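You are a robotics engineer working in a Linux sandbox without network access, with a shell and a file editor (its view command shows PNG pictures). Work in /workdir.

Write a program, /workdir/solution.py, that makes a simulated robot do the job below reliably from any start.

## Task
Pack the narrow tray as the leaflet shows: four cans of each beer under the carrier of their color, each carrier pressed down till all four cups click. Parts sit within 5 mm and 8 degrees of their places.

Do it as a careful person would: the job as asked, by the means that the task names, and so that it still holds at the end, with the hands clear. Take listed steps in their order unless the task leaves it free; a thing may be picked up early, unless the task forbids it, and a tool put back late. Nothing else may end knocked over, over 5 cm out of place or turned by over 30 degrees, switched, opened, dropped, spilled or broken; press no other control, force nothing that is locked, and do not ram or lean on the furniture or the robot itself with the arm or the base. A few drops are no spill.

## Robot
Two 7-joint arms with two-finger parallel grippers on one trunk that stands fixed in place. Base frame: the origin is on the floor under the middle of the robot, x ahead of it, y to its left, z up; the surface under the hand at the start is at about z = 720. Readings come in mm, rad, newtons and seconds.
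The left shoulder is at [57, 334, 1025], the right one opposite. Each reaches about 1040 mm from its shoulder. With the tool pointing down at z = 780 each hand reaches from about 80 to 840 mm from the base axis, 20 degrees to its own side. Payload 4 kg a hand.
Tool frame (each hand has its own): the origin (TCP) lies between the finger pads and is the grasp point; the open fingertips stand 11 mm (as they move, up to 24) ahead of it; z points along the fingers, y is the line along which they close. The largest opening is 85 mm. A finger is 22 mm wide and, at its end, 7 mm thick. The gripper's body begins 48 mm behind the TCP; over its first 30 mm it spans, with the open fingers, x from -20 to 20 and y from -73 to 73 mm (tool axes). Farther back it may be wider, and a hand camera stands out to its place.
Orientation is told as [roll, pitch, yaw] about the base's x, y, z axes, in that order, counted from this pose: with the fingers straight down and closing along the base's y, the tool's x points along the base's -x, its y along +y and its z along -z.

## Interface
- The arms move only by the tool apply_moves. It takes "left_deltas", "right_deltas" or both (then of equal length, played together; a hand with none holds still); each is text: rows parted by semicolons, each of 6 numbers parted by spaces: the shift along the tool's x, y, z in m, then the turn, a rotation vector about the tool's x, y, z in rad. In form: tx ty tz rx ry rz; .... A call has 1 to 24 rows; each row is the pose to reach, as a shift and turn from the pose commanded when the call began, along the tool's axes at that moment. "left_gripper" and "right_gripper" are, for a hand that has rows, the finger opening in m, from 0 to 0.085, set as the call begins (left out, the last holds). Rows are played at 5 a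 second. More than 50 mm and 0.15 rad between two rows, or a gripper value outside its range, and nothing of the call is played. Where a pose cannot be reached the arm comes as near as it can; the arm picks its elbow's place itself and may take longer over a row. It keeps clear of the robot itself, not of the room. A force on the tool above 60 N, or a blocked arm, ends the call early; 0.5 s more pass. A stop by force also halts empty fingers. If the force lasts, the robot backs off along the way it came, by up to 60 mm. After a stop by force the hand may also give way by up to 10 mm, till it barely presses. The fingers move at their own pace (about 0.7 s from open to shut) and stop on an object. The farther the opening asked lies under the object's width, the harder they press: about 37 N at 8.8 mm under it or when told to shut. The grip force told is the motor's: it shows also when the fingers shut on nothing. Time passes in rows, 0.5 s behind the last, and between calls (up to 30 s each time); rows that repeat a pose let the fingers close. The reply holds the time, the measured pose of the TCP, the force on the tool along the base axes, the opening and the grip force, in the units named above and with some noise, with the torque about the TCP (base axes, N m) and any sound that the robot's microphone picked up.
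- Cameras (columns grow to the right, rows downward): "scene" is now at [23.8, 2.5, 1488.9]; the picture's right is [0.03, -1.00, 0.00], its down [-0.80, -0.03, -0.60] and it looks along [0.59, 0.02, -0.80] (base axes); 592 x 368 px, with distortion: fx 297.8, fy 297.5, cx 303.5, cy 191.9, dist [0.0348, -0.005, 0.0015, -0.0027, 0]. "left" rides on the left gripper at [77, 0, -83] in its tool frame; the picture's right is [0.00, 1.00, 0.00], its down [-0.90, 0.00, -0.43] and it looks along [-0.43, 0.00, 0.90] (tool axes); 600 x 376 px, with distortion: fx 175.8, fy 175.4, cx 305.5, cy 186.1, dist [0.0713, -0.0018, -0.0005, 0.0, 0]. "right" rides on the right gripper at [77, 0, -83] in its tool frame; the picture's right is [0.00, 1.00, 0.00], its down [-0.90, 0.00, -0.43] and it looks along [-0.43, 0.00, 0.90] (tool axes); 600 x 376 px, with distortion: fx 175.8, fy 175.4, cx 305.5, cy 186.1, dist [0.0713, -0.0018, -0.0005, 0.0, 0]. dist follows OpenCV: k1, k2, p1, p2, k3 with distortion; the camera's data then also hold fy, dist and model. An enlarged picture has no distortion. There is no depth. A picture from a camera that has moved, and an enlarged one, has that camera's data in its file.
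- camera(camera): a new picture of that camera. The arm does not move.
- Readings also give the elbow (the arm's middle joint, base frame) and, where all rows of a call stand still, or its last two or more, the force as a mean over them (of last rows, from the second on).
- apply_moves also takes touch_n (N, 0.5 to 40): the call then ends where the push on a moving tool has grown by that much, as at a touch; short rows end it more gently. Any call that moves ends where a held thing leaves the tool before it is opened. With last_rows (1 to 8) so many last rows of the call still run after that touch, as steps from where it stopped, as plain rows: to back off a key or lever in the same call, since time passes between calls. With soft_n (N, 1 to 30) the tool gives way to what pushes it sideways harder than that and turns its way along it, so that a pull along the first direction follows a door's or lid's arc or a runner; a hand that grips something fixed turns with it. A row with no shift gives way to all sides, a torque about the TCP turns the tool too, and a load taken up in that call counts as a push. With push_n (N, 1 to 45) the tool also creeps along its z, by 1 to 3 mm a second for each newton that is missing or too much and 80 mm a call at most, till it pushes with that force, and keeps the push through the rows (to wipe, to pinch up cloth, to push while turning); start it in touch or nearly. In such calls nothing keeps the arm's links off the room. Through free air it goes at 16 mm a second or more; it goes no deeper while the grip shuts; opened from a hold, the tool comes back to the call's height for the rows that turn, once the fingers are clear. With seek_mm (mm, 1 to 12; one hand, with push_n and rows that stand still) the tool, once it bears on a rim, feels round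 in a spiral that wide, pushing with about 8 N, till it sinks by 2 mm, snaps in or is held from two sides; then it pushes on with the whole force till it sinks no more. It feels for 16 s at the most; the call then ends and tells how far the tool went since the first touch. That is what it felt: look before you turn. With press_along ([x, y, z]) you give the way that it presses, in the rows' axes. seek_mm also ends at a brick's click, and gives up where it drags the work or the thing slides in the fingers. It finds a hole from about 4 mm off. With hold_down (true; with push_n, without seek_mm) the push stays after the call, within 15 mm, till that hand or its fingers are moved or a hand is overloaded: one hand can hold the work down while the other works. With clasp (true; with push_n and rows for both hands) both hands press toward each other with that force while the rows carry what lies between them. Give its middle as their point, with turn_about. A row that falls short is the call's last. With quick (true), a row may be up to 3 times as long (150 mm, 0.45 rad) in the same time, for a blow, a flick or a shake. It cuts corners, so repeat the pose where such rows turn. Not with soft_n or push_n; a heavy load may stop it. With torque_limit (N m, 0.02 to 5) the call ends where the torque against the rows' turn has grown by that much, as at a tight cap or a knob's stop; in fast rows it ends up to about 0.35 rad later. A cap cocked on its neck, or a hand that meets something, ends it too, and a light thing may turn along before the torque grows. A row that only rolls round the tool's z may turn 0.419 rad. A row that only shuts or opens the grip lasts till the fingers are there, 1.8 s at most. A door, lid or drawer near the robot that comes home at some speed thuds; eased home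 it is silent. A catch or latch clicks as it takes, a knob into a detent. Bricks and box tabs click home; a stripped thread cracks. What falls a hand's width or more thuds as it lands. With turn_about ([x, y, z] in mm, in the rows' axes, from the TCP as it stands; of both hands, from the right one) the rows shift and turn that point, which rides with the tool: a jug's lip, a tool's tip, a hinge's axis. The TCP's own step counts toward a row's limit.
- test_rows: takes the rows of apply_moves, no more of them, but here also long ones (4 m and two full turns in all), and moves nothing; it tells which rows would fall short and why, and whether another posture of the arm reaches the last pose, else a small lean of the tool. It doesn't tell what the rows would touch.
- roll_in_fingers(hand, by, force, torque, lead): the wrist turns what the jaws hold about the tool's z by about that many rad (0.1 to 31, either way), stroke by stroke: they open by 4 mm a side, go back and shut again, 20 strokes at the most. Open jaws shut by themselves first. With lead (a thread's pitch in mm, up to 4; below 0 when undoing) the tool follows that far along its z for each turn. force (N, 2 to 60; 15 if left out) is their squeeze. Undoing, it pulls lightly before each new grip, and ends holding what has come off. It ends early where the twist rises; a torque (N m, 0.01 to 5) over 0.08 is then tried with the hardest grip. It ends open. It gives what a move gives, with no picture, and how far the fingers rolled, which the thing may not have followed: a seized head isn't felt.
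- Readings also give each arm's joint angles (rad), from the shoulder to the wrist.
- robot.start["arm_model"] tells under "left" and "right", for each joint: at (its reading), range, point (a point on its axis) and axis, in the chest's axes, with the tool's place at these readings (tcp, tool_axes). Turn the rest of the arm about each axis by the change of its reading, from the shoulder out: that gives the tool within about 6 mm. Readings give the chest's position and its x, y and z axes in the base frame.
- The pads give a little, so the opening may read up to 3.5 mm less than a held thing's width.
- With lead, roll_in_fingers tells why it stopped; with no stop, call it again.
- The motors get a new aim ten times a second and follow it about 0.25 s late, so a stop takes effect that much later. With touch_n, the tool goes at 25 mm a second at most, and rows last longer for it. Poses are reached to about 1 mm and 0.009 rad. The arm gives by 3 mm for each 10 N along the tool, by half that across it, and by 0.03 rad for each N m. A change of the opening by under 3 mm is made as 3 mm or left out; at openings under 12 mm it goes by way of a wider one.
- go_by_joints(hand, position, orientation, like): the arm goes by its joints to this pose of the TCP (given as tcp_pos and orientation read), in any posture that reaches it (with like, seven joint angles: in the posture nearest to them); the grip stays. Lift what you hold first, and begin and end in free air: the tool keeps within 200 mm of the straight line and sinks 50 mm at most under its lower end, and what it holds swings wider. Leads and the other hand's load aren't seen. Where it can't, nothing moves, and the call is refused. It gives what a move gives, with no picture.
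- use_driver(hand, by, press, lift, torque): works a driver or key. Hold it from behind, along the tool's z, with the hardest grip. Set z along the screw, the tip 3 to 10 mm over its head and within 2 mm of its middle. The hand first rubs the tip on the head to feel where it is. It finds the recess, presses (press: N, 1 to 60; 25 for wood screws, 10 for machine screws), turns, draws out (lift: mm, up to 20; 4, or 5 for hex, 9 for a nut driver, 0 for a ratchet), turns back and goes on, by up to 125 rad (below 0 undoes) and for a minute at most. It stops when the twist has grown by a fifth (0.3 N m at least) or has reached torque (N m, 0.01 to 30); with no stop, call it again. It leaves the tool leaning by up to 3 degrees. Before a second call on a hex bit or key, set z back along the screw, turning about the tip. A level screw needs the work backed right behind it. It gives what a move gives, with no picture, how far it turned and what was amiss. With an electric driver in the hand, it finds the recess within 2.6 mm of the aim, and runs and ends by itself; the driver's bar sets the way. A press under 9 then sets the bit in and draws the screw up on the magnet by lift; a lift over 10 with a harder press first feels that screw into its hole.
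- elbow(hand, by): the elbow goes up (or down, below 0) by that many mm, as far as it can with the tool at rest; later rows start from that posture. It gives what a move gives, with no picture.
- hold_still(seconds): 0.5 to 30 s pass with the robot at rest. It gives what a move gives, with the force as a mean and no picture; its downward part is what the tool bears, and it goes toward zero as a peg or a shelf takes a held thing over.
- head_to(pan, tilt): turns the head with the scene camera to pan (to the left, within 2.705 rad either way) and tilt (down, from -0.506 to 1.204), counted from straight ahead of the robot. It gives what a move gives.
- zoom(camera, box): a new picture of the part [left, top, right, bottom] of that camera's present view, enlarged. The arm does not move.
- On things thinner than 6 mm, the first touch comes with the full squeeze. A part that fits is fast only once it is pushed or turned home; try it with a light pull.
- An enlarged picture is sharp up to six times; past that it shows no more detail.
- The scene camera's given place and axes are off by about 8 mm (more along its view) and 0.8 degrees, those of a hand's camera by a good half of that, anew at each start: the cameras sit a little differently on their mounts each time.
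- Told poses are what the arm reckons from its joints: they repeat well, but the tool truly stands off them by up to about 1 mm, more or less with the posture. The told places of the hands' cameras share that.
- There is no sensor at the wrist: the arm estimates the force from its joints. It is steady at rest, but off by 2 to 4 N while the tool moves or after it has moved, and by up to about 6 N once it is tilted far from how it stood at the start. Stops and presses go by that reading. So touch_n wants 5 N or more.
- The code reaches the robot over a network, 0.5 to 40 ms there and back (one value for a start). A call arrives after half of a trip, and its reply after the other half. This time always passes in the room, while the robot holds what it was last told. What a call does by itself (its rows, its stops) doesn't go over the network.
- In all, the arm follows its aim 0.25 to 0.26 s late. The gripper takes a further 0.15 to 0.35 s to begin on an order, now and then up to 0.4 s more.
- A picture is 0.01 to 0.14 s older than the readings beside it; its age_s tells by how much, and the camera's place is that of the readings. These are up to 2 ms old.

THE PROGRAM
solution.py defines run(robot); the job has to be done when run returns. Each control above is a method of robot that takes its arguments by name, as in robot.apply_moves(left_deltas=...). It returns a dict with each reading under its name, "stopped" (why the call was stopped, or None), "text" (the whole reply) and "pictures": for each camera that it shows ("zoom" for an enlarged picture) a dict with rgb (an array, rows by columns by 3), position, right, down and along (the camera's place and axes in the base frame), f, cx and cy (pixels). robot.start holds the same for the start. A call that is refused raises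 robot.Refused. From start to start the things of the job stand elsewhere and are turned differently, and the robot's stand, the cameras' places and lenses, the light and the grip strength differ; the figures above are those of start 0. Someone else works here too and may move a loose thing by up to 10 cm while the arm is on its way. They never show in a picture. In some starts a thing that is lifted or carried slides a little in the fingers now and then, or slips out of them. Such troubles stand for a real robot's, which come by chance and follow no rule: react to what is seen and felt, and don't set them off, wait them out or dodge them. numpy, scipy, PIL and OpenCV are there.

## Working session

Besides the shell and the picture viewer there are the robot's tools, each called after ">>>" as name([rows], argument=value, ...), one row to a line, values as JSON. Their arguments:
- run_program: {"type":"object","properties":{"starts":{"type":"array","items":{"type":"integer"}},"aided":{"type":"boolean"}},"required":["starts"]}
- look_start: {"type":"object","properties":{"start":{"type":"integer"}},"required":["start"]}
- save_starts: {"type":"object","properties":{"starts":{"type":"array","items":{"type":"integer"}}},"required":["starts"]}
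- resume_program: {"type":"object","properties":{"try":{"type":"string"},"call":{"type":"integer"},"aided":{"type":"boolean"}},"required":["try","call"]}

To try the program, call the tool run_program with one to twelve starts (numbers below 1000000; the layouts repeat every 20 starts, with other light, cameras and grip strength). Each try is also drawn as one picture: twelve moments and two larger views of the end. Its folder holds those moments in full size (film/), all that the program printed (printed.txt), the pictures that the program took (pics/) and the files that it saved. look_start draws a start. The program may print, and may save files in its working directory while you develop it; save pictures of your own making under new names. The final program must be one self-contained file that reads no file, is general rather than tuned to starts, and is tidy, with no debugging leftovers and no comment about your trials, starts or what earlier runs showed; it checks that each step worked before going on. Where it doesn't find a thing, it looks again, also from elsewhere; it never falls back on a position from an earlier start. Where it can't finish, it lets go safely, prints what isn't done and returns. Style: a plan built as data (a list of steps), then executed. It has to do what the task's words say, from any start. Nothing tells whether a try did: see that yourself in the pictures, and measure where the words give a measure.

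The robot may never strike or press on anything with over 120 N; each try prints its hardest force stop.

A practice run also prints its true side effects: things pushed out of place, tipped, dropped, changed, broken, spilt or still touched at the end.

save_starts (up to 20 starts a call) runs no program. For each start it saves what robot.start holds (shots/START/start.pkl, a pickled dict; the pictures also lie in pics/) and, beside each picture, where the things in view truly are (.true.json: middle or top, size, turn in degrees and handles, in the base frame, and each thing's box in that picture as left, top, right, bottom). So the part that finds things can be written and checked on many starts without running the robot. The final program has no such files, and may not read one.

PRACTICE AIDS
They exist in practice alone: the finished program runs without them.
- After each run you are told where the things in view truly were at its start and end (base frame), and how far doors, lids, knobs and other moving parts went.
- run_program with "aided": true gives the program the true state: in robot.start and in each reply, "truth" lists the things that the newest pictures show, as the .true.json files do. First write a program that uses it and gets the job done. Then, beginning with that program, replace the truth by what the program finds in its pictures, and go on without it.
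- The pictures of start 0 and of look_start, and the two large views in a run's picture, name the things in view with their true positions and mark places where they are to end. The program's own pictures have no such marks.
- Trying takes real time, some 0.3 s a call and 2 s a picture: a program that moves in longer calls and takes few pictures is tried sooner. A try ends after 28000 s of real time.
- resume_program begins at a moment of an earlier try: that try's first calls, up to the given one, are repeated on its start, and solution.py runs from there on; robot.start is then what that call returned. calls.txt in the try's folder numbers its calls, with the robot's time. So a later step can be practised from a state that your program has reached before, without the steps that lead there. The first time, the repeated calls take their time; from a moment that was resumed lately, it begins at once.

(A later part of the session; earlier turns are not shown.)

```bash
cd /workdir/dev; cat p8_cans.py p8_lying.py
```

```text
# ---------------------------------------------------------------- moving cans

WIDE_OPEN, JUST_OPEN, CAN_GRIP = 85.0, 73.0, 54.0
DETOUR_COST, HIGH_COST = 8.0, 30.0


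@dataclass
class Transfer:
    """A way to take a can along `path`, raised by `rise`, to where its lid is at `target`."""
    cost: float
    hand: Hand
    can: Lid
    target: np.ndarray
    pick: Pose
    drop: Pose
    path: np.ndarray
    rise: float

    def poses(self, lengths, lid_on_tool):
        """The hand's poses after so many mm of the path; the wrist turns evenly on the way."""
        hand, poses = self.hand, []
        ends = self.pick.yaw - hand.heading(self.can.centre), self.drop.yaw - hand.heading(self.target)
        turns = np.interp(lengths, (0, distances(self.path)[-1] + 1e-6), ends)
        for lid, turn in zip(lifted(along(self.path, lengths), self.can.centre[2] + self.rise), turns):
            pose = Pose(lid, hand.heading(lid) + turn, self.pick.tilt)
            poses.append(pose.shifted(*-pose.axes @ lid_on_tool))
        return poses

    def sketch(self):
        return self.poses(np.linspace(0, distances(self.path)[-1], 8), (self.can.centre - self.pick.place) @ self.pick.axes)


@dataclass
class HeldCan:
    """`lid` and the upward `axis` are in the tool's axes; `home` is the pose in which it was taken."""
    can: Lid
    lid: np.ndarray
    axis: np.ndarray
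    home: Pose
    first_drop: float = 0.0
    slide: float = 0.0

    @property
    def foot(self):
        return self.lid - (CAN_HEIGHT + self.slide) * self.axis


def cheapest(plans):
    return sorted(plans, key=lambda plan: plan.cost)


def least_cost(plans):
    return plans[0].cost if plans else 2 * HIGH_COST


def charged(plans, cost):
    return [replace(plan, cost=plan.cost + cost) for plan in plans]


def best_pose(hand, lid, others, hold, opening, wanted_room, yaws):
    """The best way to have the fingers round the can under `lid`, as (cost, pose), or None. `hold`
    is the tool's tilt and how far the TCP lies below the lid and behind the can's axis."""
    tilt, depth, behind = hold
    outline, options = gripper_outline(opening), []
    others = [other for other in others if norm(other - lid) < 200]
    for yaw in yaws:
        pose = Pose(lid - lifted(behind * unit(yaw), depth), yaw, tilt)
        slack = min(hand.slack(pose), hand.slack(pose.shifted(z=LOW_RISE)))
        gap = room(pose.place + outline @ pose.axes.T, others) if slack > 0 else 0
        if gap > 2:
            options.append((max(0, 25 - slack) / 10 + 6 * max(0, 1 - gap / wanted_room)
                            + 0.3 * abs(yaw - hand.heading(lid) - 0.2 * hand.side), pose))
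    return min(options, key=lambda option: option[0], default=None)


def roomiest_spot(place, target, others):
    """The spot near a target where a can goes down clear of other cans and of the tray's walls."""
    if not place.in_tray(target):
        return target[:2]
    spots = target[:2] + trial_grid((5, 0.25), (5, 0.25))
    gaps = np.minimum(can_gaps(spots, others), -place.tray.outside(spots, TRAY_INSIDE - CAN_RADIUS))
    return spots[(np.minimum(gaps, 3.0) - 0.1 * norm(spots - target[:2])).argmax()]


def plan_transfers(place, can, target, others):
    """Each hand's best ways, one for each tilt, to take a can to the target past the other lids."""
    if can_gaps(target, others) < -3.5:
        return []
    spot, routes = roomiest_spot(place, target, others), Routes(place, can.centre, others)
    path, rise, toll = routes.path(spot), LOW_RISE, routes.cost(spot) / 500
    if path is None:
        path, rise, toll = np.array([can.centre[:2], spot]), HIGH_RISE, HIGH_COST
    yaws, plans = place.tray.yaw + np.radians(np.arange(-180, 181, 7.5)), []
    pick_room, drop_room = (finger_room(place, lid, others) for lid in (can.centre, target))
    for hand in place.hands:
        for tilt in np.radians([0, 8, 14, 20, 25]):
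            options = []
            for depth, aside in ((18, 0), (18, 3), (18, -3), (15, 0), (15, 3), (12, 0), (12, 3)):
                hold = tilt, depth, 7 * math.tan(tilt) + aside
                drop = best_pose(hand, target, others, hold, *drop_room, yaws)
                pick = drop and best_pose(hand, can.centre, others, hold, *pick_room, yaws)
                if pick:
                    cost = toll + pick[0] + drop[0] + 6 * tilt + (18 - depth) / 2 + abs(aside) / 3
                    options.append(Transfer(cost, hand, can, target, pick[1], drop[1], path, rise))
            plans += [plan for plan in cheapest(options)[:1] if min(map(hand.slack, plan.sketch())) > 0]
    return cheapest(plans)


def finger_room(place, lid, others):
    """How wide the fingers are opened round a can, and the gap that they should keep from others."""
    return (JUST_OPEN, 4.0) if place.in_tray(lid) or can_gaps(lid, others) < 20 else (WIDE_OPEN, 10.0)


def spare_spots(place, others):
    """Places for a lid where a can may stand on the bare table with room all round."""
    low, high = place.bounds()
    spots = level_grid(low + 15, high - 15, 15.0, place.lid_level).reshape(-1, 3)
    return spots[(can_gaps(spots, others) > 30) & ~place.near_leaflet(spots)
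                 & (place.tray.outside(spots, TRAY_INSIDE) > CAN_RADIUS + 25)
                 & (place.rack.outside(spots, RACK_SIZE) > CAN_RADIUS + 15)]


def spread(spots, costs, count, spacing=60.0):
    """The cheapest few spots that lie well apart."""
    chosen = []
    for spot in spots[np.argsort(costs)][:np.isfinite(costs).sum()]:
        if len(chosen) < count and all(norm(spot - other) > spacing for other in chosen):
            chosen.append(spot)
    return chosen


def plan_aside(place, can, keep_free):
    """Ways to stand a can on a spare spot close by that is well clear of some points."""
    others = place.lids(without=can)
    spots, routes = spare_spots(place, others), Routes(place, can.centre, others)
    spots = spots[(can_gaps(spots, keep_free) > LEAST_GAP + 12) & (norm(spots - can.centre) > 15)]
    return cheapest(plan for spot in spread(spots, np.array([routes.cost(spot) for spot in spots]), 3)
                    for plan in plan_transfers(place, can, spot, others))


def plan_clearings(place, can, target, movable):
    """Ways to stand another can aside so that this one has a low way to the target."""
    plans = []
    for blocker in movable:
        others = [lid for lid in place.lids(without=can) if lid is not blocker.centre]
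        near = blocker is not can and min(norm(blocker.centre - can.centre), norm(blocker.centre - target)) < 250
        onward = plan_transfers(place, can, target, others) if near else []
        if least_cost(onward) < HIGH_COST:
            way = along(onward[0].path, np.linspace(0, distances(onward[0].path)[-1], 60))
            plans += charged(plan_aside(place, blocker, way), onward[0].cost + DETOUR_COST)
    return plans


def plan_relays(place, can, target):
    """Ways to stand a can nearer to the target, for the other hand to take it on from there."""
    others, plans = place.lids(without=can), []
    spots = spare_spots(place, others)
    for spot in spread(spots, norm(spots - target) + 0.5 * norm(spots - can.centre), 5):
        onward = plan_transfers(place, replace(can, centre=spot), target, others)
        if onward and norm(spot - can.centre) > 40:
            plans += charged(plan_transfers(place, can, spot, others), onward[0].cost + DETOUR_COST)
    return plans


def plan_column(place, cans, targets, movable):
    """Ways to put one of the cans at one of a column's targets; each is also charged with the best
    way that it leaves for the other can and target."""
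    options = []
    for can in cans:
        for target in targets:
            later = 0
            if len(cans) > 1 and len(targets) > 1:
                second, last = cans[can is cans[0]], targets[target is targets[0]]
                others = [lid for lid in place.lids(without=can) if lid is not second.centre] + [target]
                later = least_cost(plan_transfers(place, second, last, others))
            options.append((can, target, later, plan_transfers(place, can, target, place.lids(without=can))))
    plans = [plan for _, _, later, ways in options for plan in charged(ways, later)]
    if min(least_cost(ways) for *_, ways in options) > 2 * DETOUR_COST:
        for can, target, later, _ in options:
            plans += charged(plan_clearings(place, can, target, movable) + plan_relays(place, can, target), later)
    return cheapest(plans)


def first_in_reach(plans):
    for plan in plans:
        if plan.hand.reaches(plan.pick.shifted(z=75), plan.pick, *plan.sketch(), plan.drop):
            debug("plan", plan.hand.name, plan.can.colour, plan.can.centre[:2], plan.target[:2], "cost %.1f yaws %.0f %.0f tilt %.0f rise %.0f" % (plan.cost, math.degrees(plan.pick.yaw), math.degrees(plan.drop.yaw), math.degrees(plan.pick.tilt), plan.rise), plan.can.centre - plan.pick.place, "t", plan.hand.reply["time_s"])
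            return plan
        debug("not in reach", plan.hand.name, np.degrees([plan.pick.yaw, plan.drop.yaw, plan.pick.tilt]))
    raise Setback("no way is found to move the can")


def seen_drop(hand):
    """How far the held can's lid is seen below where it was taken to be."""
    expected = hand.to_base(hand.load.lid)
    drop = lid_drop(hand.look(around([expected, expected - 12 * UP], 42)), expected)
    if drop is None:
        raise Setback("the can isn't seen in the fingers")
    return drop


def expect_known(place, seen):
    if any(min(norm(lid.centre - np.array(place.lids()))) > 10 for lid in seen):
        debug("unexpected", [l.centre for l in seen])
        raise Setback("the cans don't stand as they did")


def pick_can(place, plan):
    """Closes the fingers on a can, having seen that it and its neighbours still stand as surveyed."""
    hand, known = plan.hand, plan.can.centre
    hand.move(plan.pick.shifted(z=75), opening=finger_room(place, known, place.lids(without=plan.can))[0])
    seen = find_lids(hand.look(around(known, 100)), known[:2] - 130, known[:2] + 130, known[2], 0.6)
    expect_known(place, [lid for lid in seen if lid.share > 0.8])
    lid = next((lid.centre for lid in seen if norm(lid.centre - known) < 8), None)
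    if lid is None:
        raise Setback("the can isn't where it was")
    pose = plan.pick.shifted(*(lid - known))
    hand.move(pose.shifted(z=40))
    if hand.feel(pose, 8.0):
        raise Setback("the fingers met something on the way down to the can")
    hand.centre(pose.axes.T @ (lid - pose.place), lid, within=0.8)
    between_pads = np.array([1.0, 0.0, 1.0])
    hand.load = HeldCan(plan.can, hand.to_tool(lid) * between_pads, hand.measured()[1][2] * between_pads, hand.aim)
    if abs(hand.grip(CAN_GRIP) - 2 * CAN_RADIUS) > 4:
        raise Setback("the fingers didn't close on the can")
    hand.load.first_drop = seen_drop(hand)
    debug(" picked", lid - known, hand.load.first_drop, hand.reading("grip_width"), hand.reading("grasp_force"))
    if abs(hand.load.first_drop) > 3:
        raise Setback("the can doesn't sit well in the fingers")


def carry_can(place, plan):
    """Lifts the held can and takes it along its path, the slower the less room there is."""
    hand, others = plan.hand, place.lids(without=plan.can)
    beside = around(lifted(plan.path, place.lid_level), 110).reshape(-1, 3)
    expect_known(place, find_lids(place.overlook(beside), beside.min(0)[:2], beside.max(0)[:2], place.lid_level))
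    lengths, total = [0.0], distances(plan.path)[-1]
    while lengths[-1] < total:
        gap = can_gaps(along(plan.path, lengths[-1] + np.arange(0, 30, 5)), others).min()
        lengths.append(min(total, lengths[-1] + (25.0 if plan.rise == HIGH_RISE else np.clip(gap, 7, 25))))
    poses = plan.poses(lengths, hand.load.lid)
    poses = [pose.shifted(*-hand.bias * length / max(total, 1)) for pose, length in zip(poses, lengths)]
    top = hand.aim.shifted(z=plan.rise)
    hand.move(top, top, *poses[1:], step=26.0)
    hand.load.slide = seen_drop(hand) - hand.load.first_drop


def lower_can(hand, z, force=8.0, step=10.0):
    """Lowers the held can's foot to a height; tells whether it touched something before."""
    return hand.feel(hand.aim.shifted(z=z - hand.to_base(hand.load.foot)[2]), force, step)


def descend(hand, spot, levels, floor):
    """Lowers the held can over a spot, level by level, until it hangs just above the floor."""
    for level in [*levels, floor + 4]:
        hand.centre(hand.load.foot, spot)
        if level < hand.to_base(hand.load.foot)[2] - 2 and lower_can(hand, level):
            height = hand.to_base(hand.load.foot)[2] - floor
            hand.load.slide = seen_drop(hand) - hand.load.first_drop
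            debug(" touched at", height, "slide", hand.load.slide, hand.reading("contact_force"))
            if hand.to_base(hand.load.foot)[2] > floor + 3:
                raise Setback("the can met something on the way down")
            hand.move(hand.aim.shifted(z=4))
            return


def set_can_down(place, plan):
    """Stands the held can at its target, lets go and draws the fingers up."""
    hand, tray, others = plan.hand, place.tray, place.lids(without=plan.can)
    floor = plan.target[2] - CAN_HEIGHT
    if place.in_tray(plan.target):
        seen, share = fit_tray(place.overlook(place.tray_outline()), tray, others + [hand.to_base(hand.load.lid)],
                               place.in_tray_axes(place.packed(without=plan.can)))
        debug(" over slot", seen.to_base(tray.to_own(plan.target)) - plan.target[:2], share, "slide", hand.load.slide)
        if share < 0.5 or norm(seen.to_base(tray.to_own(plan.target)) - plan.target[:2]) > 2.5:
            raise Setback("the tray doesn't lie as it did")
    descend(hand, plan.path[-1] - hand.bias, [place.lid_level + 2, tray.centre[2] + 6], floor)
    hand.centre(hand.load.foot, plan.target[:2] - hand.bias)
    touched = lower_can(hand, floor - 7, 6.0, 1.5)
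    debug(" set", touched, hand.to_base(hand.load.foot) - plan.target + CAN_HEIGHT * UP, hand.bias, hand.reading("contact_force"))
    if not touched:
        raise Setback("the can didn't reach the floor")
    hand.load = None
    hand.grip(finger_room(place, plan.target, others)[0])
    hand.move(hand.aim.shifted(z=60), step=12.0)


def move_can(place, plans):
    """Carries out the first plan that is in reach, and learns from where the can then stands."""
    plan = first_in_reach(plans)
    pick_can(place, plan)
    carry_can(place, plan)
    set_can_down(place, plan)
    plan.can.centre = plan.target
    place.survey()
    miss = min((lid[:2] - plan.target[:2] for lid in place.lids()), key=norm)
    if norm(miss) < 4 and place.in_tray(plan.target):
        plan.hand.bias = np.clip(plan.hand.bias + 0.5 * miss, -2, 2)


def put_can_aside(place, hand):
    """Stands the held can down where it was taken or, by a way over all others, on a spare spot."""
    load, yaws = hand.load, np.radians(np.arange(-180, 181, 7.5))
    if norm((hand.aim.place - load.home.place)[:2]) < 3:
        hand.feel(load.home.shifted(z=-3), 6.0)
        return
    others, offset = place.lids(without=load.can), load.home.axes @ load.lid
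    hold = load.home.tilt, offset[2], offset[:2] @ unit(load.home.yaw)
    spots = spare_spots(place, others)
    for spot in spread(spots, norm(spots - load.home.place), 6):
        option = best_pose(hand, spot, others, hold, WIDE_OPEN, 10.0, yaws)
        way = option and [hand.aim.at(option[1].place[2] + HIGH_RISE), option[1].shifted(z=HIGH_RISE)]
        if option and hand.reaches(*way, option[1]):
            hand.move(*way, step=25.0)
            if hand.feel(option[1].shifted(z=-8), 6.0) and hand.aim.place[2] < option[1].place[2] + 20:
                return
    raise Setback("there is no spot to stand the can on")


def column_is_packed(place, column):
    return all(place.seated(column, row) for row in (0, 1))


def pack_column(place, column):
    """Makes one move toward having two cans of the right beer in a column of the tray."""
    settled = [place.seated(earlier, row) for earlier in range(column + 1) for row in (0, 1)]
    movable = [can for can in place.cans if not any(can is other for other in settled)]
    targets = [place.slot(column, row) for row in (0, 1) if not place.seated(column, row)]
    cans = sorted((can for can in movable if can.colour == BEERS[column // 2]),
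                  key=lambda can: (not place.in_tray(can.centre), -can.centre[1]))
    if not cans:
        raise Setback(f"no {BEERS[column // 2]} can is seen standing")
    move_can(place, plan_column(place, cans[:1 if place.in_tray(cans[0].centre) else len(targets)], targets, movable))

def stand_can_up(place):
    raise Setback("a can isn't seen standing")
```

```bash
cd /workdir/dev; cat p9_carriers.py p9_plan.py dbg.py
```

```text
# ---------------------------------------------------------------- putting the carriers on

RING_OPEN, RING_GRIP = 54.0, 24.0
CARRIER_CLEARANCE = RING_HEIGHT + SKIRT_DEPTH + 12


@dataclass
class HeldCarrier:
    """`centre` and `axes` are in the tool's axes; `home` is the pose in which it was taken."""
    centre: np.ndarray
    axes: np.ndarray
    home: Pose


def tip_pose(point, opening, yaw, tilt, ground=UP):
    """The pose with the fingertips' middle over a point and their lowest edge in the plane through it
    that has the normal `ground`."""
    pose = Pose(point, yaw, tilt)
    across = np.abs(ground @ pose.axes[:, :2]) @ [11, opening / 2 + 7]
    return pose.shifted(*ground * across - pose.axes[:, 2] * fingertip(opening))


def ring_pose(carrier, yaw, tilt):
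    """The pose in which the fingers hold a carrier's ring, tilted so far from the ring's axis."""
    normal = carrier.axes[:, 2]
    slope = math.atan2(-normal[:2] @ unit(yaw), normal[2])
    return tip_pose(carrier.centre + 1.5 * normal, 2 * RING_RADIUS, yaw, tilt + slope, normal)


def easiest_way(place, poses_for, opening, ground=UP):
    """The hand, and the poses that `poses_for(yaw, tilt)` gives, that lie best in reach and clear of
    the cans, the fingers closing along a plane with the normal `ground`."""
    outline, options = gripper_outline(opening), []
    for hand, yaw, tilt in itertools.product(place.hands, np.radians(np.arange(-150, 151, 7.5)), np.radians([0, 8, 15, 22])):
        poses = poses_for(yaw, tilt)
        slack = min(map(hand.slack, poses))
        gap = min(room(pose.place + outline @ pose.axes.T, place.lids()) for pose in poses[:2]) if slack > 0 else 0
        if gap > 2:
            askew = max(0, abs(ground @ poses[0].axes[:, 1]) - 0.03)
            options.append((max(0, 50 - slack) / 10 + 10 * tilt + 0.5 * abs(yaw) + max(0, 20 - gap) / 5 + 60 * askew, hand, poses))
    for _, hand, poses in sorted(options, key=lambda option: option[0])[:12]:
        if hand.reaches(*poses):
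            return hand, poses
    raise Setback("the carrier is out of reach")


def carrier_seat(place, group):
    """Where a carrier fits best on its four cans."""
    lids = [place.seated(2 * group + column, row).centre for column, row in ((0, 0), (0, 1), (1, 1), (1, 0))]
    frame = fitted_frame(CORNERS, lids, lids[0][2] + CUP_OVER_LID)
    return level_solid(frame.centre, frame.yaw)


def turn_onto(seat, carrier):
    return wrapped(seat.yaw - carrier.yaw, math.pi / 2)


def carrier_of(place, group):
    return next((carrier for carrier in place.carriers if carrier.colour == BEERS[group]), None)


def carrier_is_laid(place, group):
    carrier, seat = carrier_of(place, group), carrier_seat(place, group)
    return place.snaps[group] > 0 or bool(carrier) and carrier.lean < 0.05 and abs(turn_onto(seat, carrier)) < 0.05 \
        and norm(place.head.at_height(carrier.centre, seat.centre[2]) - seat.centre) < 3.8


def sight_carrier(place, hand, known):
    """The carrier as the hand's camera sees it from close by."""
    view = hand.look(around(known.centre, 90))
    guesses = [known.nudged(shift * (view.place - known.centre)) for shift in (0, 0.06, -0.06)]
    carrier = best_fit(fit_carrier(view, guess, place.lids(), 7.0) for guess in guesses)
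    if not carrier:
        raise Setback("the carrier isn't where it was")
    debug(" sighted", carrier.centre - known.centre, math.degrees(carrier.yaw - known.yaw), math.degrees(carrier.lean), carrier.share)
    return carrier


def note_held_carrier(hand, carrier):
    hand.load.centre, hand.load.axes = hand.to_tool(carrier.centre), hand.measured()[1].T @ carrier.axes


def sight_held_carrier(hand):
    """How the carrier sits in the fingers now; it may have turned or slid there."""
    axes = hand.measured()[1]
    known = Solid(hand.to_base(hand.load.centre), axes @ hand.load.axes)
    changes = sorted(trial_grid((0.36, 0.18), (0.3, 0.15), (4, 4)), key=lambda change: norm(change * [1, 1, 0.02]))
    guesses = [known.nudged(slide * axes[:, 2], turn * UP + pitch * axes[:, 1]) for turn, pitch, slide in changes]
    view = hand.look(around(known.centre, 90))
    carrier = best_fit(fit_carrier(view, guess, (), 5.0) for guess in guesses)
    if not carrier:
        raise Setback("the carrier isn't seen in the fingers")
    debug(" held", carrier.centre - known.centre, math.degrees(carrier.yaw - known.yaw), np.degrees(carrier.axes[:2, 2]), carrier.share)
    note_held_carrier(hand, carrier)
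    return carrier


def pick_carrier(place, group):
    """Takes a carrier by its ring; gives the hand and the poses that bring it over its cans. They cross
    the pack's edge by the shortest way, since a carrier that slips there would tumble."""
    known, seat = carrier_of(place, group), carrier_seat(place, group)
    if not known:
        raise Setback(f"the {BEERS[group]} carrier isn't seen")
    crossing = np.clip(place.tray.to_own(known.centre), -2 * PITCH, 2 * PITCH) * (0, 1)

    def poses_for(yaw, tilt):
        pick, drop = ring_pose(known, yaw, tilt), ring_pose(seat, yaw + turn_onto(seat, known), tilt)
        top = max(drop.place[2] + CARRIER_CLEARANCE, pick.place[2] + 20) + 65 * math.sin(known.lean)
        over = drop.at(top)
        return [pick.shifted(*80 * known.axes[:, 2]), pick, pick.at(top),
                over.shifted(*place.tray.to_base(crossing) - seat.centre[:2]), over, drop]

    hand, (hover, pick, top, *onward, drop) = easiest_way(place, poses_for, RING_OPEN, known.axes[:, 2])
    debug("lay", hand.name, BEERS[group], known.centre, seat.centre, np.degrees([pick.yaw, drop.yaw, pick.tilt]), "t", hand.reply["time_s"])
    hand.move(hover.at(max(hover.place[2], place.lid_level + 90)), hover, opening=RING_OPEN)
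    carrier = sight_carrier(place, hand, known)
    pick = ring_pose(carrier, pick.yaw, drop.tilt)
    hand.move(pick.shifted(*22 * carrier.axes[:, 2]))
    if hand.feel(pick, 8.0, 4.0) and hand.aim.place[2] > pick.place[2] + 4:
        raise Setback("the fingers met something on the way down to the ring")
    hand.load = HeldCarrier(np.zeros(3), np.eye(3), hand.aim)
    note_held_carrier(hand, carrier)
    if abs(hand.grip(RING_GRIP) - 2 * RING_RADIUS) > 3:
        raise Setback("the fingers didn't close on the ring")
    return hand, [hand.aim.at(top.place[2])] * 2 + onward


def square_carrier(hand, seat):
    """Holds the carrier level and square, a little above its seat."""
    for _ in range(3):
        carrier = sight_held_carrier(hand)
        normal, turn = carrier.axes[:, 2], turn_onto(seat, carrier)
        pitch = math.atan2(normal[:2] @ unit(hand.aim.yaw), normal[2])
        pose = Pose(seat.centre + lifted(-hand.bias, 16.0), hand.aim.yaw + turn, hand.aim.tilt + pitch)
        pose = pose.shifted(*-pose.axes @ hand.load.centre)
        hand.move(pose.at(hand.aim.place[2]), pose, step=12.0)
        if math.hypot(turn, pitch) < 0.03:
            break
    hand.centre(hand.load.centre, seat.centre[:2] - hand.bias)


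def lay_carrier(place, group):
    """Lays a carrier on its four cans; where it catches on their rims, it is squared anew."""
    (hand, way), seat = pick_carrier(place, group), carrier_seat(place, group)
    hand.move(*way, step=48.0)
    for tries_left in (2, 1, 0):
        square_carrier(hand, seat)
        touched = hand.feel(hand.aim.shifted(z=-24), 7.0, 2.0)
        height = hand.to_base(hand.load.centre)[2] - seat.centre[2]
        debug(" laid", touched, hand.to_base(hand.load.centre) - seat.centre, hand.bias)
        if touched and (height < 5 or not tries_left):
            break
        hand.move(hand.aim.shifted(z=22 - height))
    else:
        raise Setback("the carrier didn't meet the cans")
    hand.load = None
    hand.grip(RING_OPEN)
    hand.move(hand.aim.shifted(z=40), step=15.0)
    place.survey()
    if not carrier_is_laid(place, group):
        raise Setback(f"the {BEERS[group]} carrier doesn't lie square on its cans")


def put_carrier_back(hand):
    home = hand.load.home
    if norm(hand.aim.place - home.place) > 3:
        top = max(hand.aim.place[2], home.place[2]) + (30 if norm((hand.aim.place - home.place)[:2]) > 3 else 0)
        hand.move(hand.aim.at(top), home.at(top))
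        hand.feel(home.shifted(z=-3), 6.0)


def carrier_is_pressed(place, group):
    return place.snaps[group] >= 4


def press_carrier(place, group):
    """Presses on each cup with the shut fingers, harder if need be, and counts the clicks."""
    seat = carrier_seat(place, group)
    cups = seat.to_base(lifted(CORNERS, 0.0))
    hand, poses = easiest_way(place, lambda yaw, tilt: [tip_pose(cup + 25 * UP, 0, yaw, tilt) for cup in cups], 0.0)
    debug("press", hand.name, BEERS[group], np.degrees([poses[0].yaw, poses[0].tilt]), "t", hand.reply["time_s"])
    hand.move(poses[0].shifted(z=50), opening=0.0)
    hand.snaps = place.snaps[group]
    try:
        for force, above in itertools.product((28.0, 40.0), poses):
            if force > 28 and hand.snaps >= 4:
                break
            cup = above.shifted(z=-25)
            hand.move(above, cup.shifted(z=14))
            if not hand.feel(cup.shifted(z=-6), 6.0, 2.5) or hand.aim.place[2] > cup.place[2] + 4:
                debug("  cup height", hand.aim.place[2] - cup.place[2])
                raise Setback("a cup doesn't lie on its can")
            first = hand.reading("tcp_pos") - cup.place
            hand.feel(hand.aim.shifted(z=-38), force, 1.6)
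            debug("  cup", force, first, hand.reading("tcp_pos") - cup.place, hand.snaps)
            hand.move(above)
    finally:
        place.snaps[group] = hand.snaps
    hand.move(hand.aim.shifted(z=40))
    place.survey()
    if not carrier_is_pressed(place, group):
        raise Setback(f"only {hand.snaps} cups of the {BEERS[group]} carrier have clicked")

# ---------------------------------------------------------------- the plan

MOST_TRIES, MOST_MOVES = 6, 90


@dataclass
class Step:
    what: str
    act: Callable
    done: Callable
    details: tuple = ()


def hands_are_free(place):
    return not any(hand.load for hand in place.hands)


def free_hands(place):
    """Puts down what a hand still holds after a setback, and opens the fingers."""
    for hand in place.hands:
        width = hand.reading("grip_width")
        if isinstance(hand.load, HeldCan):
            if abs(width - 2 * CAN_RADIUS) < 4:
                put_can_aside(place, hand)
            hand.grip(JUST_OPEN)
        elif hand.load:
            if abs(width - 2 * RING_RADIUS) < 3:
                put_carrier_back(hand)
            hand.grip(RING_OPEN)
        hand.load = None


def build_plan():
    plan = [Step("put down what the hands hold", free_hands, hands_are_free),
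            Step("learn how the cameras sit", Workplace.calibrate, lambda place: place.calibrated),
            Step("look the table over", Workplace.survey, lambda place: place.surveyed),
            Step("have all twelve cans standing", stand_can_up, lambda place: len(place.cans) >= 12)]
    plan += [Step(f"stand two {BEERS[column // 2]} cans in column {column + 1} of the tray",
                  pack_column, column_is_packed, (column,)) for column in range(6)]
    for group, colour in enumerate(BEERS):
        plan += [Step(f"lay the {colour} carrier on its cans", lay_carrier, carrier_is_laid, (group,)),
                 Step(f"press the {colour} carrier till its four cups click", press_carrier, carrier_is_pressed, (group,))]
    return plan


def execute(place, plan):
    """Keeps doing the first step that isn't done; gives the steps that are left if it has to give up."""
    setbacks = [0] * len(plan)
    for move in range(MOST_MOVES + 1):
        index = next((i for i, step in enumerate(plan) if not step.done(place, *step.details)), len(plan))
        if index == len(plan) or setbacks[index] == MOST_TRIES or move == MOST_MOVES:
            return plan[index:]
        try:
            plan[index].act(place, *plan[index].details)
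        except (Setback, place.robot.Refused) as trouble:
            print(f"Setback while trying to {plan[index].what}: {trouble}")
            setbacks[index] += 1
            place.surveyed = False


def run(robot):
    place = Workplace(robot)
    left_over = execute(place, build_plan())
    try:
        free_hands(place)
        for hand in place.hands:
            place.park(hand)
    except (Setback, robot.Refused) as trouble:
        print(f"The hands aren't clear: {trouble}")
    for step in left_over:
        print(f"Not done: {step.what}")
    if not left_over:
        print("The tray is packed and all twelve cups have clicked.")
    debug_end(place)


def debug(*a):
    np.set_printoptions(precision=2, suppress=True, linewidth=200)
    print(*[round(float(x), 3) if isinstance(x, (float, np.floating)) else x for x in a])

KNOWN = ("time_s", "left", "right", "chest", "head pan")
def debug_reply(reply):
    extra = [l for l in reply["text"].split("\n") if not l.startswith(KNOWN) and "as much as was asked" not in l]
    if extra:
        print("  REPLY t=%.1f" % reply["time_s"], " | ".join(extra))

def debug_end(place):
    if place.tray:
        place.overlook(place.tray_outline())
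    place.robot.camera(camera="scene")
```

```bash
cd /workdir/dev; cat base.py lay.py res.py rig.py e15.py e11.py; cat t35.py; ls; ls ../runs | tail -20; ls ../runs/036_start60/pics | tail -30
```

```text
import glob,os
_d=os.path.dirname(os.path.abspath('base.py'))
for _f in sorted(glob.glob('/workdir/dev/p[0-9]_*.py')): exec(compile(open(_f).read(),_f,'exec'))
from v0 import load, tile
import time,pickle,json
np.set_printoptions(precision=2,suppress=True,linewidth=200)
def top(v,low,high,step,z): return np.ascontiguousarray(v.colours(level_grid(low,high,step,z)).astype(np.uint8)[::-1,::-1])
def tri(views,pix):
    A=np.zeros((3,3));b=np.zeros(3)
    for v,p in zip(views,pix):
        q=cv2.undistortPoints(np.array([[p]],float),np.array([[v.focal[0],0,v.centre[0]],[0,v.focal[1],v.centre[1]],[0,0,1]]),v.dist).ravel()
        d=v.axes@np.r_[q,1]; d/=norm(d); M=np.eye(3)-np.outer(d,d); A+=M; b+=M@v.place
    return np.linalg.solve(A,b)
def debug(*a): print(*[round(float(x), 3) if isinstance(x, (float, np.floating)) else x for x in a])
class Fake:
    def __init__(s,i=0): s.start=pickle.load(open(f'/workdir/shots/{i}/start.pkl','rb'))
RUNS={0:'019_start20',1:'020_start1',2:'019_start22',3:'020_start3',4:'019_start24',5:'020_start5',6:'020_start6',7:'020_start7'}
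def layout(i):
    t=open(f'/workdir/runs/{RUNS[i]}/printed.txt').read().split('\n')
    L=eval([l for l in t if l.startswith('LAYOUT')][0][7:]); C=eval([l for l in t if l.startswith('CAL')][0][4:])
    v=View(load(sorted(glob.glob(f'/workdir/runs/{RUNS[i]}/pics/*_scene.png'))[-1]),np.array(C[1]))
    return L,C,v
def cal(run):
    return eval([l for l in open(f'/workdir/runs/{run}/printed.txt') if l.startswith('CAL')][0][4:])
def head_views(run):
    C=cal(run)
    for f in sorted(glob.glob(f'/workdir/runs/{run}/pics/*_zoom.png')):
        if json.load(open(f.replace('.png','.json')))['position'][2]>1400: yield f,View(load(f),np.array(C[1]))

def resumed(robot, start, run_dir):
    import pickle, re
    first = pickle.load(open(f"/workdir/shots/{start}/start.pkl", "rb"))
    now = robot.start if "left_tcp_pos" in robot.start else robot.hold_still(seconds=0.5)
    robot.start = first
    place = Workplace(robot)
    lines = open(f"/workdir/runs/{run_dir}/printed.txt").read().split("\n")
    table, head, hands = eval([l for l in lines if l.startswith("CAL")][0][4:])
    place.table, place.head_mount = float(table), np.array(head)
    for hand, mount in zip(place.hands, hands):
        hand.mount, hand.reply = np.array(mount), now
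        hand.aim = hand.measured_pose()
    place.head = View(robot.camera(camera="scene")["pictures"]["scene"])
    number = lambda l: list(map(float, re.findall(r"-?\d+\.?\d*", l)))
    n = number([l for l in lines if l.startswith("survey tray")][1])
    place.tray = Frame(np.array(n[:3]), math.radians(n[3]))
    n = number([l for l in lines if l.startswith("survey cans")][0])
    place.stands = list(lifted(np.reshape(n[1:], (-1, 2)), place.lid_level))
    o = place.tray_outline()
    place.note_lids(place.cans, place.overlook(o), o.min(0)[:2] - 60, o.max(0)[:2] + 60)
    return place

def let_fall(place, colour, own, yaw, tilt, height=73.0, pick=0):
    """Rig: lets a can of that colour fall at a place given in the tray's axes."""
    can = sorted((c for c in place.cans if c.colour == colour and not place.in_tray(c.centre)),
                 key=lambda c: norm(c.centre[:2] - place.tray.to_base(own)))[pick]
    others = place.lids(without=can)
    hand = place.hands[0 if place.tray.to_own(can.centre)[1] > 0 else 1]
    opt = None
    for t in (0, 0.2, 0.4):
        opt = opt or best_pose(hand, can.centre, others, (t, 18, 0), 85, 10, np.radians(np.arange(-180, 181, 7.5)))
    pose = opt[1]
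    hand.move(pose.shifted(z=75), opening=85)
    hand.move(pose, step=20)
    hand.grip(54)
    over = Pose(lifted(place.tray.to_base(own), pose.place[2] + HIGH_RISE), yaw, pose.tilt)
    try:
        hand.move(pose.shifted(z=HIGH_RISE), over)
        low = over.at(pose.place[2] + height)
        hand.move(low, replace(low, tilt=low.tilt + tilt))
    except Setback as e:
        print(e)
    hand.grip(85)
    hand.move(hand.aim.at(place.table + 330))
    hand.aim = hand.measured_pose()
    robot = place.robot
    robot.hold_still(seconds=2)
    place.park(hand)
    return lifted(place.tray.to_base(own), place.table + 33), hand


def photos(place, spot, hand):
    for turn, tilt, back in ((0.0, 0.45, 0), (0.9, 0.3, 90)):
        pose = Pose(spot, hand.heading(spot) + hand.side * turn, tilt)
        pose.place = lifted(spot[:2] + (100 - back) * unit(pose.yaw), place.table + 300)
        for shift in (0, 60, 120):
            p = pose.shifted(*-shift * unit(hand.heading(spot)))
            if hand.slack(p) > 5 and hand.reaches(p):
                hand.move(p)
                hand.look(around(spot, 200))
                break
    place.park(hand)

def run(robot):
    start = START
    place = resumed(robot, start, f"031_start{start}")
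    place.calibrated = True
    place.survey()
    for job in JOBS:
        spot, hand = let_fall(place, *job)
        photos(place, spot, hand)
        place.survey()
    debug_end(place)

def run(robot):
    place = resumed(robot, 4, "021_start4")
    place.calibrated = True
    print([s.what for s in execute(place, build_plan())])
    debug_end(place)
exec(open('t33.py').read().split("if __name__")[0])
import re,sys
def ctx(run,calrun,k=-1):
    C=cal(calrun); T=float(C[0]); L=open(f'/workdir/runs/{run}/printed.txt').read().split('\n')
    num=lambda l:list(map(float,re.findall(r"-?\d+\.?\d*",l)))
    n=num([l for l in L if l.startswith('survey cans')][k]); lids=list(lifted(np.reshape(n[1:],(-1,2)),T+156.5))
    return C,T,lids
def hullim(v,s,im,col):
    p=v.project(s.to_base(CAN_HULL)); cv2.polylines(im,[cv2.convexHull(np.rint(p).astype(np.int32))],True,col,1)
    cv2.putText(im,'%.2f'%s.share,tuple(np.rint(p.mean(0)).astype(int).tolist()),0,0.5,col,2)
def show(run,calrun,files,extra=[],rack=(405,0)):
    C,T,lids=ctx(run,calrun); lids+= [np.array([*e,T+159.5]) for e in extra]; ims=[]
    for f,cam in files:
        v=View(load(f'/workdir/runs/{run}/pics/{f}.png'),np.array(C[1] if cam<0 else C[2][cam]))
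        def free(v,P):
            G=v.at_height(P,T)
            return v.sees(P,lids)&(np.abs(G[:,1]-rack[1])<600)&(G[:,0]>rack[0]-115)&(G[:,0]<rack[0]+575)
        t=time.time(); gs=guess_fallen_cans(v,TABLE_LOW,TABLE_HIGH,T,free); print(f,time.time()-t,[(g.centre.round(),g.axes[:,2],round(g.share,2)) for g in gs])
        im=v.rgb.astype(np.uint8).copy()
        for g in gs: hullim(v,g,im,(0,255,0))
        ims.append(im)
        hues=np.log(v.rgb+8)@[[1,-1],[0,2],[-1,-1]]; grid=level_grid(TABLE_LOW,TABLE_HIGH,4.0,T+33); val=free(v,grid.reshape(-1,3)).reshape(grid.shape[:2])
        med=np.median((np.log(v.colours(grid)+8)@[[1,-1],[0,2],[-1,-1]])[val],0)
        ims.append(np.clip(norm(hues-med)*255,0,255).astype(np.uint8))
    return ims
if __name__=='__main__':
    ims=show('036_start60','031_start60',[('093_zoom',0),('126_zoom',1),('157_zoom',1),(os.path.basename(sorted(glob.glob('/workdir/runs/036_start60/pics/*zoom.png'))[-1])[:-4],-1)])
    ims+=show('033_start64','031_start64',[('129_zoom',0),('118_zoom',-1)],[(547,77)],(405,-90))
    tile(ims,2)
base.py
build.sh
dbg.py
e1.py
e10.py
e11.py
e12.py
e13.py
e14.py
e15.py
e2.py
e3.py
e4.py
e6.py
e7.py
e8.py
e9.py
lay.py
lib0.py
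m1.py
mount0.pkl
mount0_old.pkl
old
p0_head.py
p1_view.py
p2_lid.py
p3_leaflet.py
p3_tray.py
p4_a_solid.py
p4_carrier.py
p4_fallen.py
p5_hand.py
p6_cell.py
p7_routes.py
p8_cans.py
p8_lying.py
p9_carriers.py
p9_plan.py
res.py
rig.py
sab.py
t1.py
t10.py
t11.py
t12.py
t13.py
t14.py
t15.py
t16.py
t17.py
t18.py
t19.py
t2.py
t20.py
t21.py
t22.py
t23.py
t24.py
t25.py
t26.py
t27.py
t28.py
t29.py
t3.py
t30.py
t31.py
t32.py
t33.py
t34.py
t35.py
t36.py
t37.py
t38.py
t39.py
t4.py
t5.py
t6.py
t7.py
t8.py
t9.py
v0.py
029_start40
029_start41
029_start42
029_start43
029_start44
029_start45
029_start46
029_start47
030_start4
031_start60
031_start61
031_start62
031_start63
031_start64
031_start65
031_start66
031_start67
033_start64
034_start64
036_start60
174_zoom.json
174_zoom.png
175_zoom.json
175_zoom.png
191_zoom.json
191_zoom.png
194_zoom.json
194_zoom.png
197_zoom.json
197_zoom.png
198_zoom.json
198_zoom.png
199_zoom.json
199_zoom.png
200_zoom.json
200_zoom.png
201_zoom.json
201_zoom.png
202_zoom.json
202_zoom.png
203_zoom.json
203_zoom.png
205_zoom.json
205_zoom.png
206_zoom.json
206_zoom.png
207_zoom.json
207_zoom.png
208_scene.json
208_scene.png
```

View /workdir/start0/pics/000_scene.png

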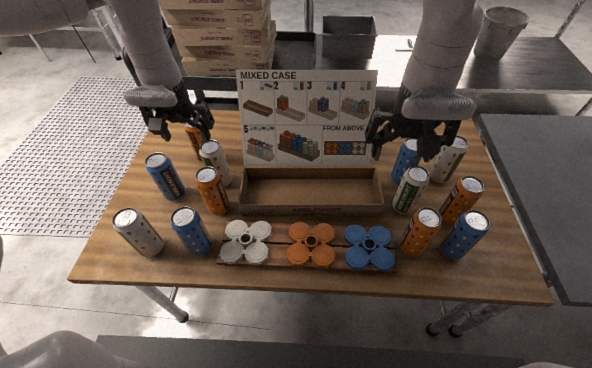

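```bash
cd /workdir/dev; for f in t36.py t37.py t38.py t39.py t33.py; do echo "## $f"; cat $f; done; cat v0.py | head -40
```

```text
## t36.py
exec(open('t33.py').read().split("if __name__")[0])
import re
ims=[]
for s in range(60,68):
    run=f'031_start{s}'; C=cal(run); T=float(C[0])
    l=[l for l in open(f'/workdir/runs/{run}/printed.txt') if l.startswith('survey carriers')][0]
    P=np.array([list(map(float,m.split())) for m in re.findall(r'\[([^\]]*)\]',l)]); rack=np.array([np.median(P[:,0]),P[:,1].mean()])
    v=View(load(sorted(glob.glob(f'/workdir/runs/{run}/pics/*_scene.png'))[1]),np.array(C[1]))
    im=top(v,rack+(200,-320),rack+(600,320),1.0,T)
    for y in (-250,-200,200,250): cv2.line(im,(320-y,0),(320-y,400),(255,0,0),1)
    for x in (290,330): cv2.line(im,(0,600-x),(640,600-x),(255,0,0),1)
    ims.append(im); print(s,rack)
tile(ims,2)
## t37.py
exec(open('t33.py').read().split("if __name__")[0])
R='/workdir/runs/033_start64/pics/'
A=View(load(R+'149_left.png'),np.array(C[2][0])); B=View(load(R+'144_left.png'),np.array(C[2][0])); S=View(load(R+'124_scene.png'),np.array(C[1])); D=View(load(R+'128_left.png'),np.array(C[2][0]))
q=lambda x,y:(np.array([x,y])+0.5)/1.3-0.5
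print(T)
bl=tri([A,B,S,D],[q(270,155),q(265,106),q(391,199),q(222,118)])
tl=tri([A,B,S],[q(266,318),q(256,322),q(384,79)])
bk=tri([A,B,D],[q(311,226),q(317,208),q(289,243)])
def ray(v,p,z):
    u=cv2.undistortPoints(np.array([[p]],float),np.array([[v.focal[0],0,v.centre[0]],[0,v.focal[1],v.centre[1]],[0,0,1]]),v.dist).ravel(); d=v.axes@np.r_[u,1]; return v.place+d*(z-v.place[2])/d[2]
br=ray(A,q(48,170),T); tr=ray(S,q(550,70),tl[2])
print(bl,tl,bk,br,tr,ray(A,q(311,226),T),ray(D,q(289,243),T)); print(norm(br-bl),norm(tl-bl),norm(tr-tl),norm(bk-bl))
yaw=bearing(tl-tr)-math.pi/2; print(math.degrees(yaw),[turned((p-bl)[:2],-yaw) for p in (tl,bk,br,tr)])
## t38.py
exec(open('t33.py').read().split("if __name__")[0])
import re
num=lambda l:list(map(float,re.findall(r"-?\d+\.?\d*",l)))
ims=[]
for d in sorted(glob.glob('/workdir/runs/0*_start*')):
    run=os.path.basename(d)
    try:
        L=open(d+'/printed.txt').read().split('\n'); C=cal(run); T=float(C[0])
        n=num([l for l in L if l.startswith('survey tray')][0]); tray=Frame(np.array(n[:3]),math.radians(n[3]))
        n=num([l for l in L if l.startswith('survey cans')][0]); lids=list(lifted(np.reshape(n[1:],(-1,2)),T+156.5))
        v=View(load(sorted(glob.glob(d+'/pics/*_scene.png'))[1]),np.array(C[1]))
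    except Exception as e: continue
    t=time.time(); f=find_leaflet(v,tray,lids); print(run,f.centre,round(math.degrees(f.yaw),1),round(time.time()-t,1))
    im=v.rgb.astype(np.uint8).copy(); e=solid_edges(v,level_solid(f.centre,f.yaw),leaflet_outline,lids)
    for p in v.project(e.points[::3]): cv2.circle(im,tuple(np.rint(p).astype(int).tolist()),1,(255,0,0),-1)
    m=v.project(e.points).mean(0).astype(int); ims.append(im[max(m[1]-80,0):m[1]+80,m[0]-100:m[0]+100])
tile(ims,6)
## t39.py
exec(open('t33.py').read().split("if __name__")[0])
import re
num=lambda l:list(map(float,re.findall(r"-?\d+\.?\d*",l)))
debug=lambda *a:None
ims=[]
for run in ('031_start60','031_start64','031_start63','031_start66'):
    d='/workdir/runs/'+run
    L=open(d+'/printed.txt').read().split('\n'); C=cal(run); T=float(C[0])
    n=num([l for l in L if l.startswith('survey tray')][0]); tray=Frame(np.array(n[:3]),math.radians(n[3]))
    n=num([l for l in L if l.startswith('survey cans')][0]); lids=list(lifted(np.reshape(n[1:],(-1,2)),T+156.5))
    v=View(load(sorted(glob.glob(d+'/pics/*_scene.png'))[1]),np.array(C[1]))
    f=find_leaflet(v,tray,lids); s=level_solid(f.centre,f.yaw)
    U,Y=np.meshgrid(np.arange(1,0,-1/400),np.arange(210,-210,-0.75),indexing='ij')
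    P=U[...,None]*LEAFLET_SLOPE+Y[...,None]*[0,1,0]
    im=np.clip(v.colours(s.to_base(P))*1.4,0,255).astype(np.uint8).copy()
    for y in (-86,-130,-174): cv2.rectangle(im,(int((210-y-16)/0.75),int(400*(1-0.22-0.055))),(int((210-y+16)/0.75),int(400*(1-0.22+0.055))),(255,0,0),1)
    ims.append(im)
tile(ims,2)
## t33.py
exec(open('base.py').read()); exec(open('lay.py').read())
C=cal('031_start64'); T=float(C[0])
def draw(v,s,lids=()):
    e=solid_edges(v,s,can_outline,lids); ch,found=match_edges(v,e,np.zeros((1,6)),max(0.6,0.9*v.grain(s.centre)),0.015)
    im=cv2.resize(v.rgb.astype(np.uint8),None,fx=2,fy=2,interpolation=cv2.INTER_CUBIC)
    for p,f,vis in zip(v.project(e.points),found,e.visible):
        if vis: cv2.circle(im,tuple(int(x) for x in (p+0.5)*2),1,(0,255,0) if f else (255,0,0),-1)
    return im
if __name__=='__main__':
    ims=[]; lids=[np.array([678,183,T+156.5]),np.array([631,327,T+156.5])]
    for n in (129,134,145,150):
        v=View(load(f'/workdir/runs/033_start64/pics/{n}_zoom.png'),np.array(C[2][0]))
        for flip in (0,math.pi):
            s=fit_solid(v,lying_can(np.array([771,193,T+33]),-1.18+flip),can_outline,lids,6.0)
            print(n,flip,s.centre,s.axes[:,2],s.share)
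            if not flip: ims.append(draw(v,s,lids)[100:700,150:900])
    tile(ims,2)
import numpy as np, cv2, json, glob
from PIL import Image
def load(f):
    d=json.load(open(f.replace('.png','.json'))); d['rgb']=np.array(Image.open(f).convert('RGB')); return d
class Cam:
    def __init__(s,d):
        s.rgb=d['rgb']; s.p=np.array(d['position'],float); s.R=np.array([d['right'],d['down'],d['along']],float).T
        s.fx=d['f']; s.fy=d.get('fy',d['f']); s.cx=d['cx']; s.cy=d['cy']; s.k=np.array(d.get('dist',[0]*5),float)
    def proj(s,X):
        c=(np.asarray(X,float)-s.p)@s.R; z=np.maximum(c[...,2],1e-3); x=c[...,0]/z; y=c[...,1]/z; r=np.minimum(x*x+y*y,9); k=s.k
        g=1+k[0]*r+k[1]*r*r+k[4]*r**3
        return np.stack([s.fx*(x*g+2*k[2]*x*y+k[3]*(r+2*x*x))+s.cx, s.fy*(y*g+k[2]*(r+2*y*y)+2*k[3]*x*y)+s.cy],-1)
    def rect(s,z,x0,x1,y0,y1,res):
        xs=np.arange(x1,x0,-res); ys=np.arange(y1,y0,-res); X,Y=np.meshgrid(xs,ys,indexing='ij')
        uv=s.proj(np.stack([X,Y,np.full_like(X,z)],-1)).astype(np.float32)
        return cv2.remap(s.rgb,uv[...,0],uv[...,1],cv2.INTER_CUBIC)
def tile(ims,n,out='/tmp/m.png'):
    w=max(m.shape[1] for m in ims)+2;h=max(m.shape[0] for m in ims)+2
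    W=np.zeros((h*((len(ims)+n-1)//n),w*n,3),np.uint8)
    for i,m in enumerate(ims):
        if m.ndim==2: m=np.dstack([m]*3)
        W[(i//n)*h:(i//n)*h+m.shape[0],(i%n)*w:(i%n)*w+m.shape[1]]=m
    Image.fromarray(W).save(out)
```

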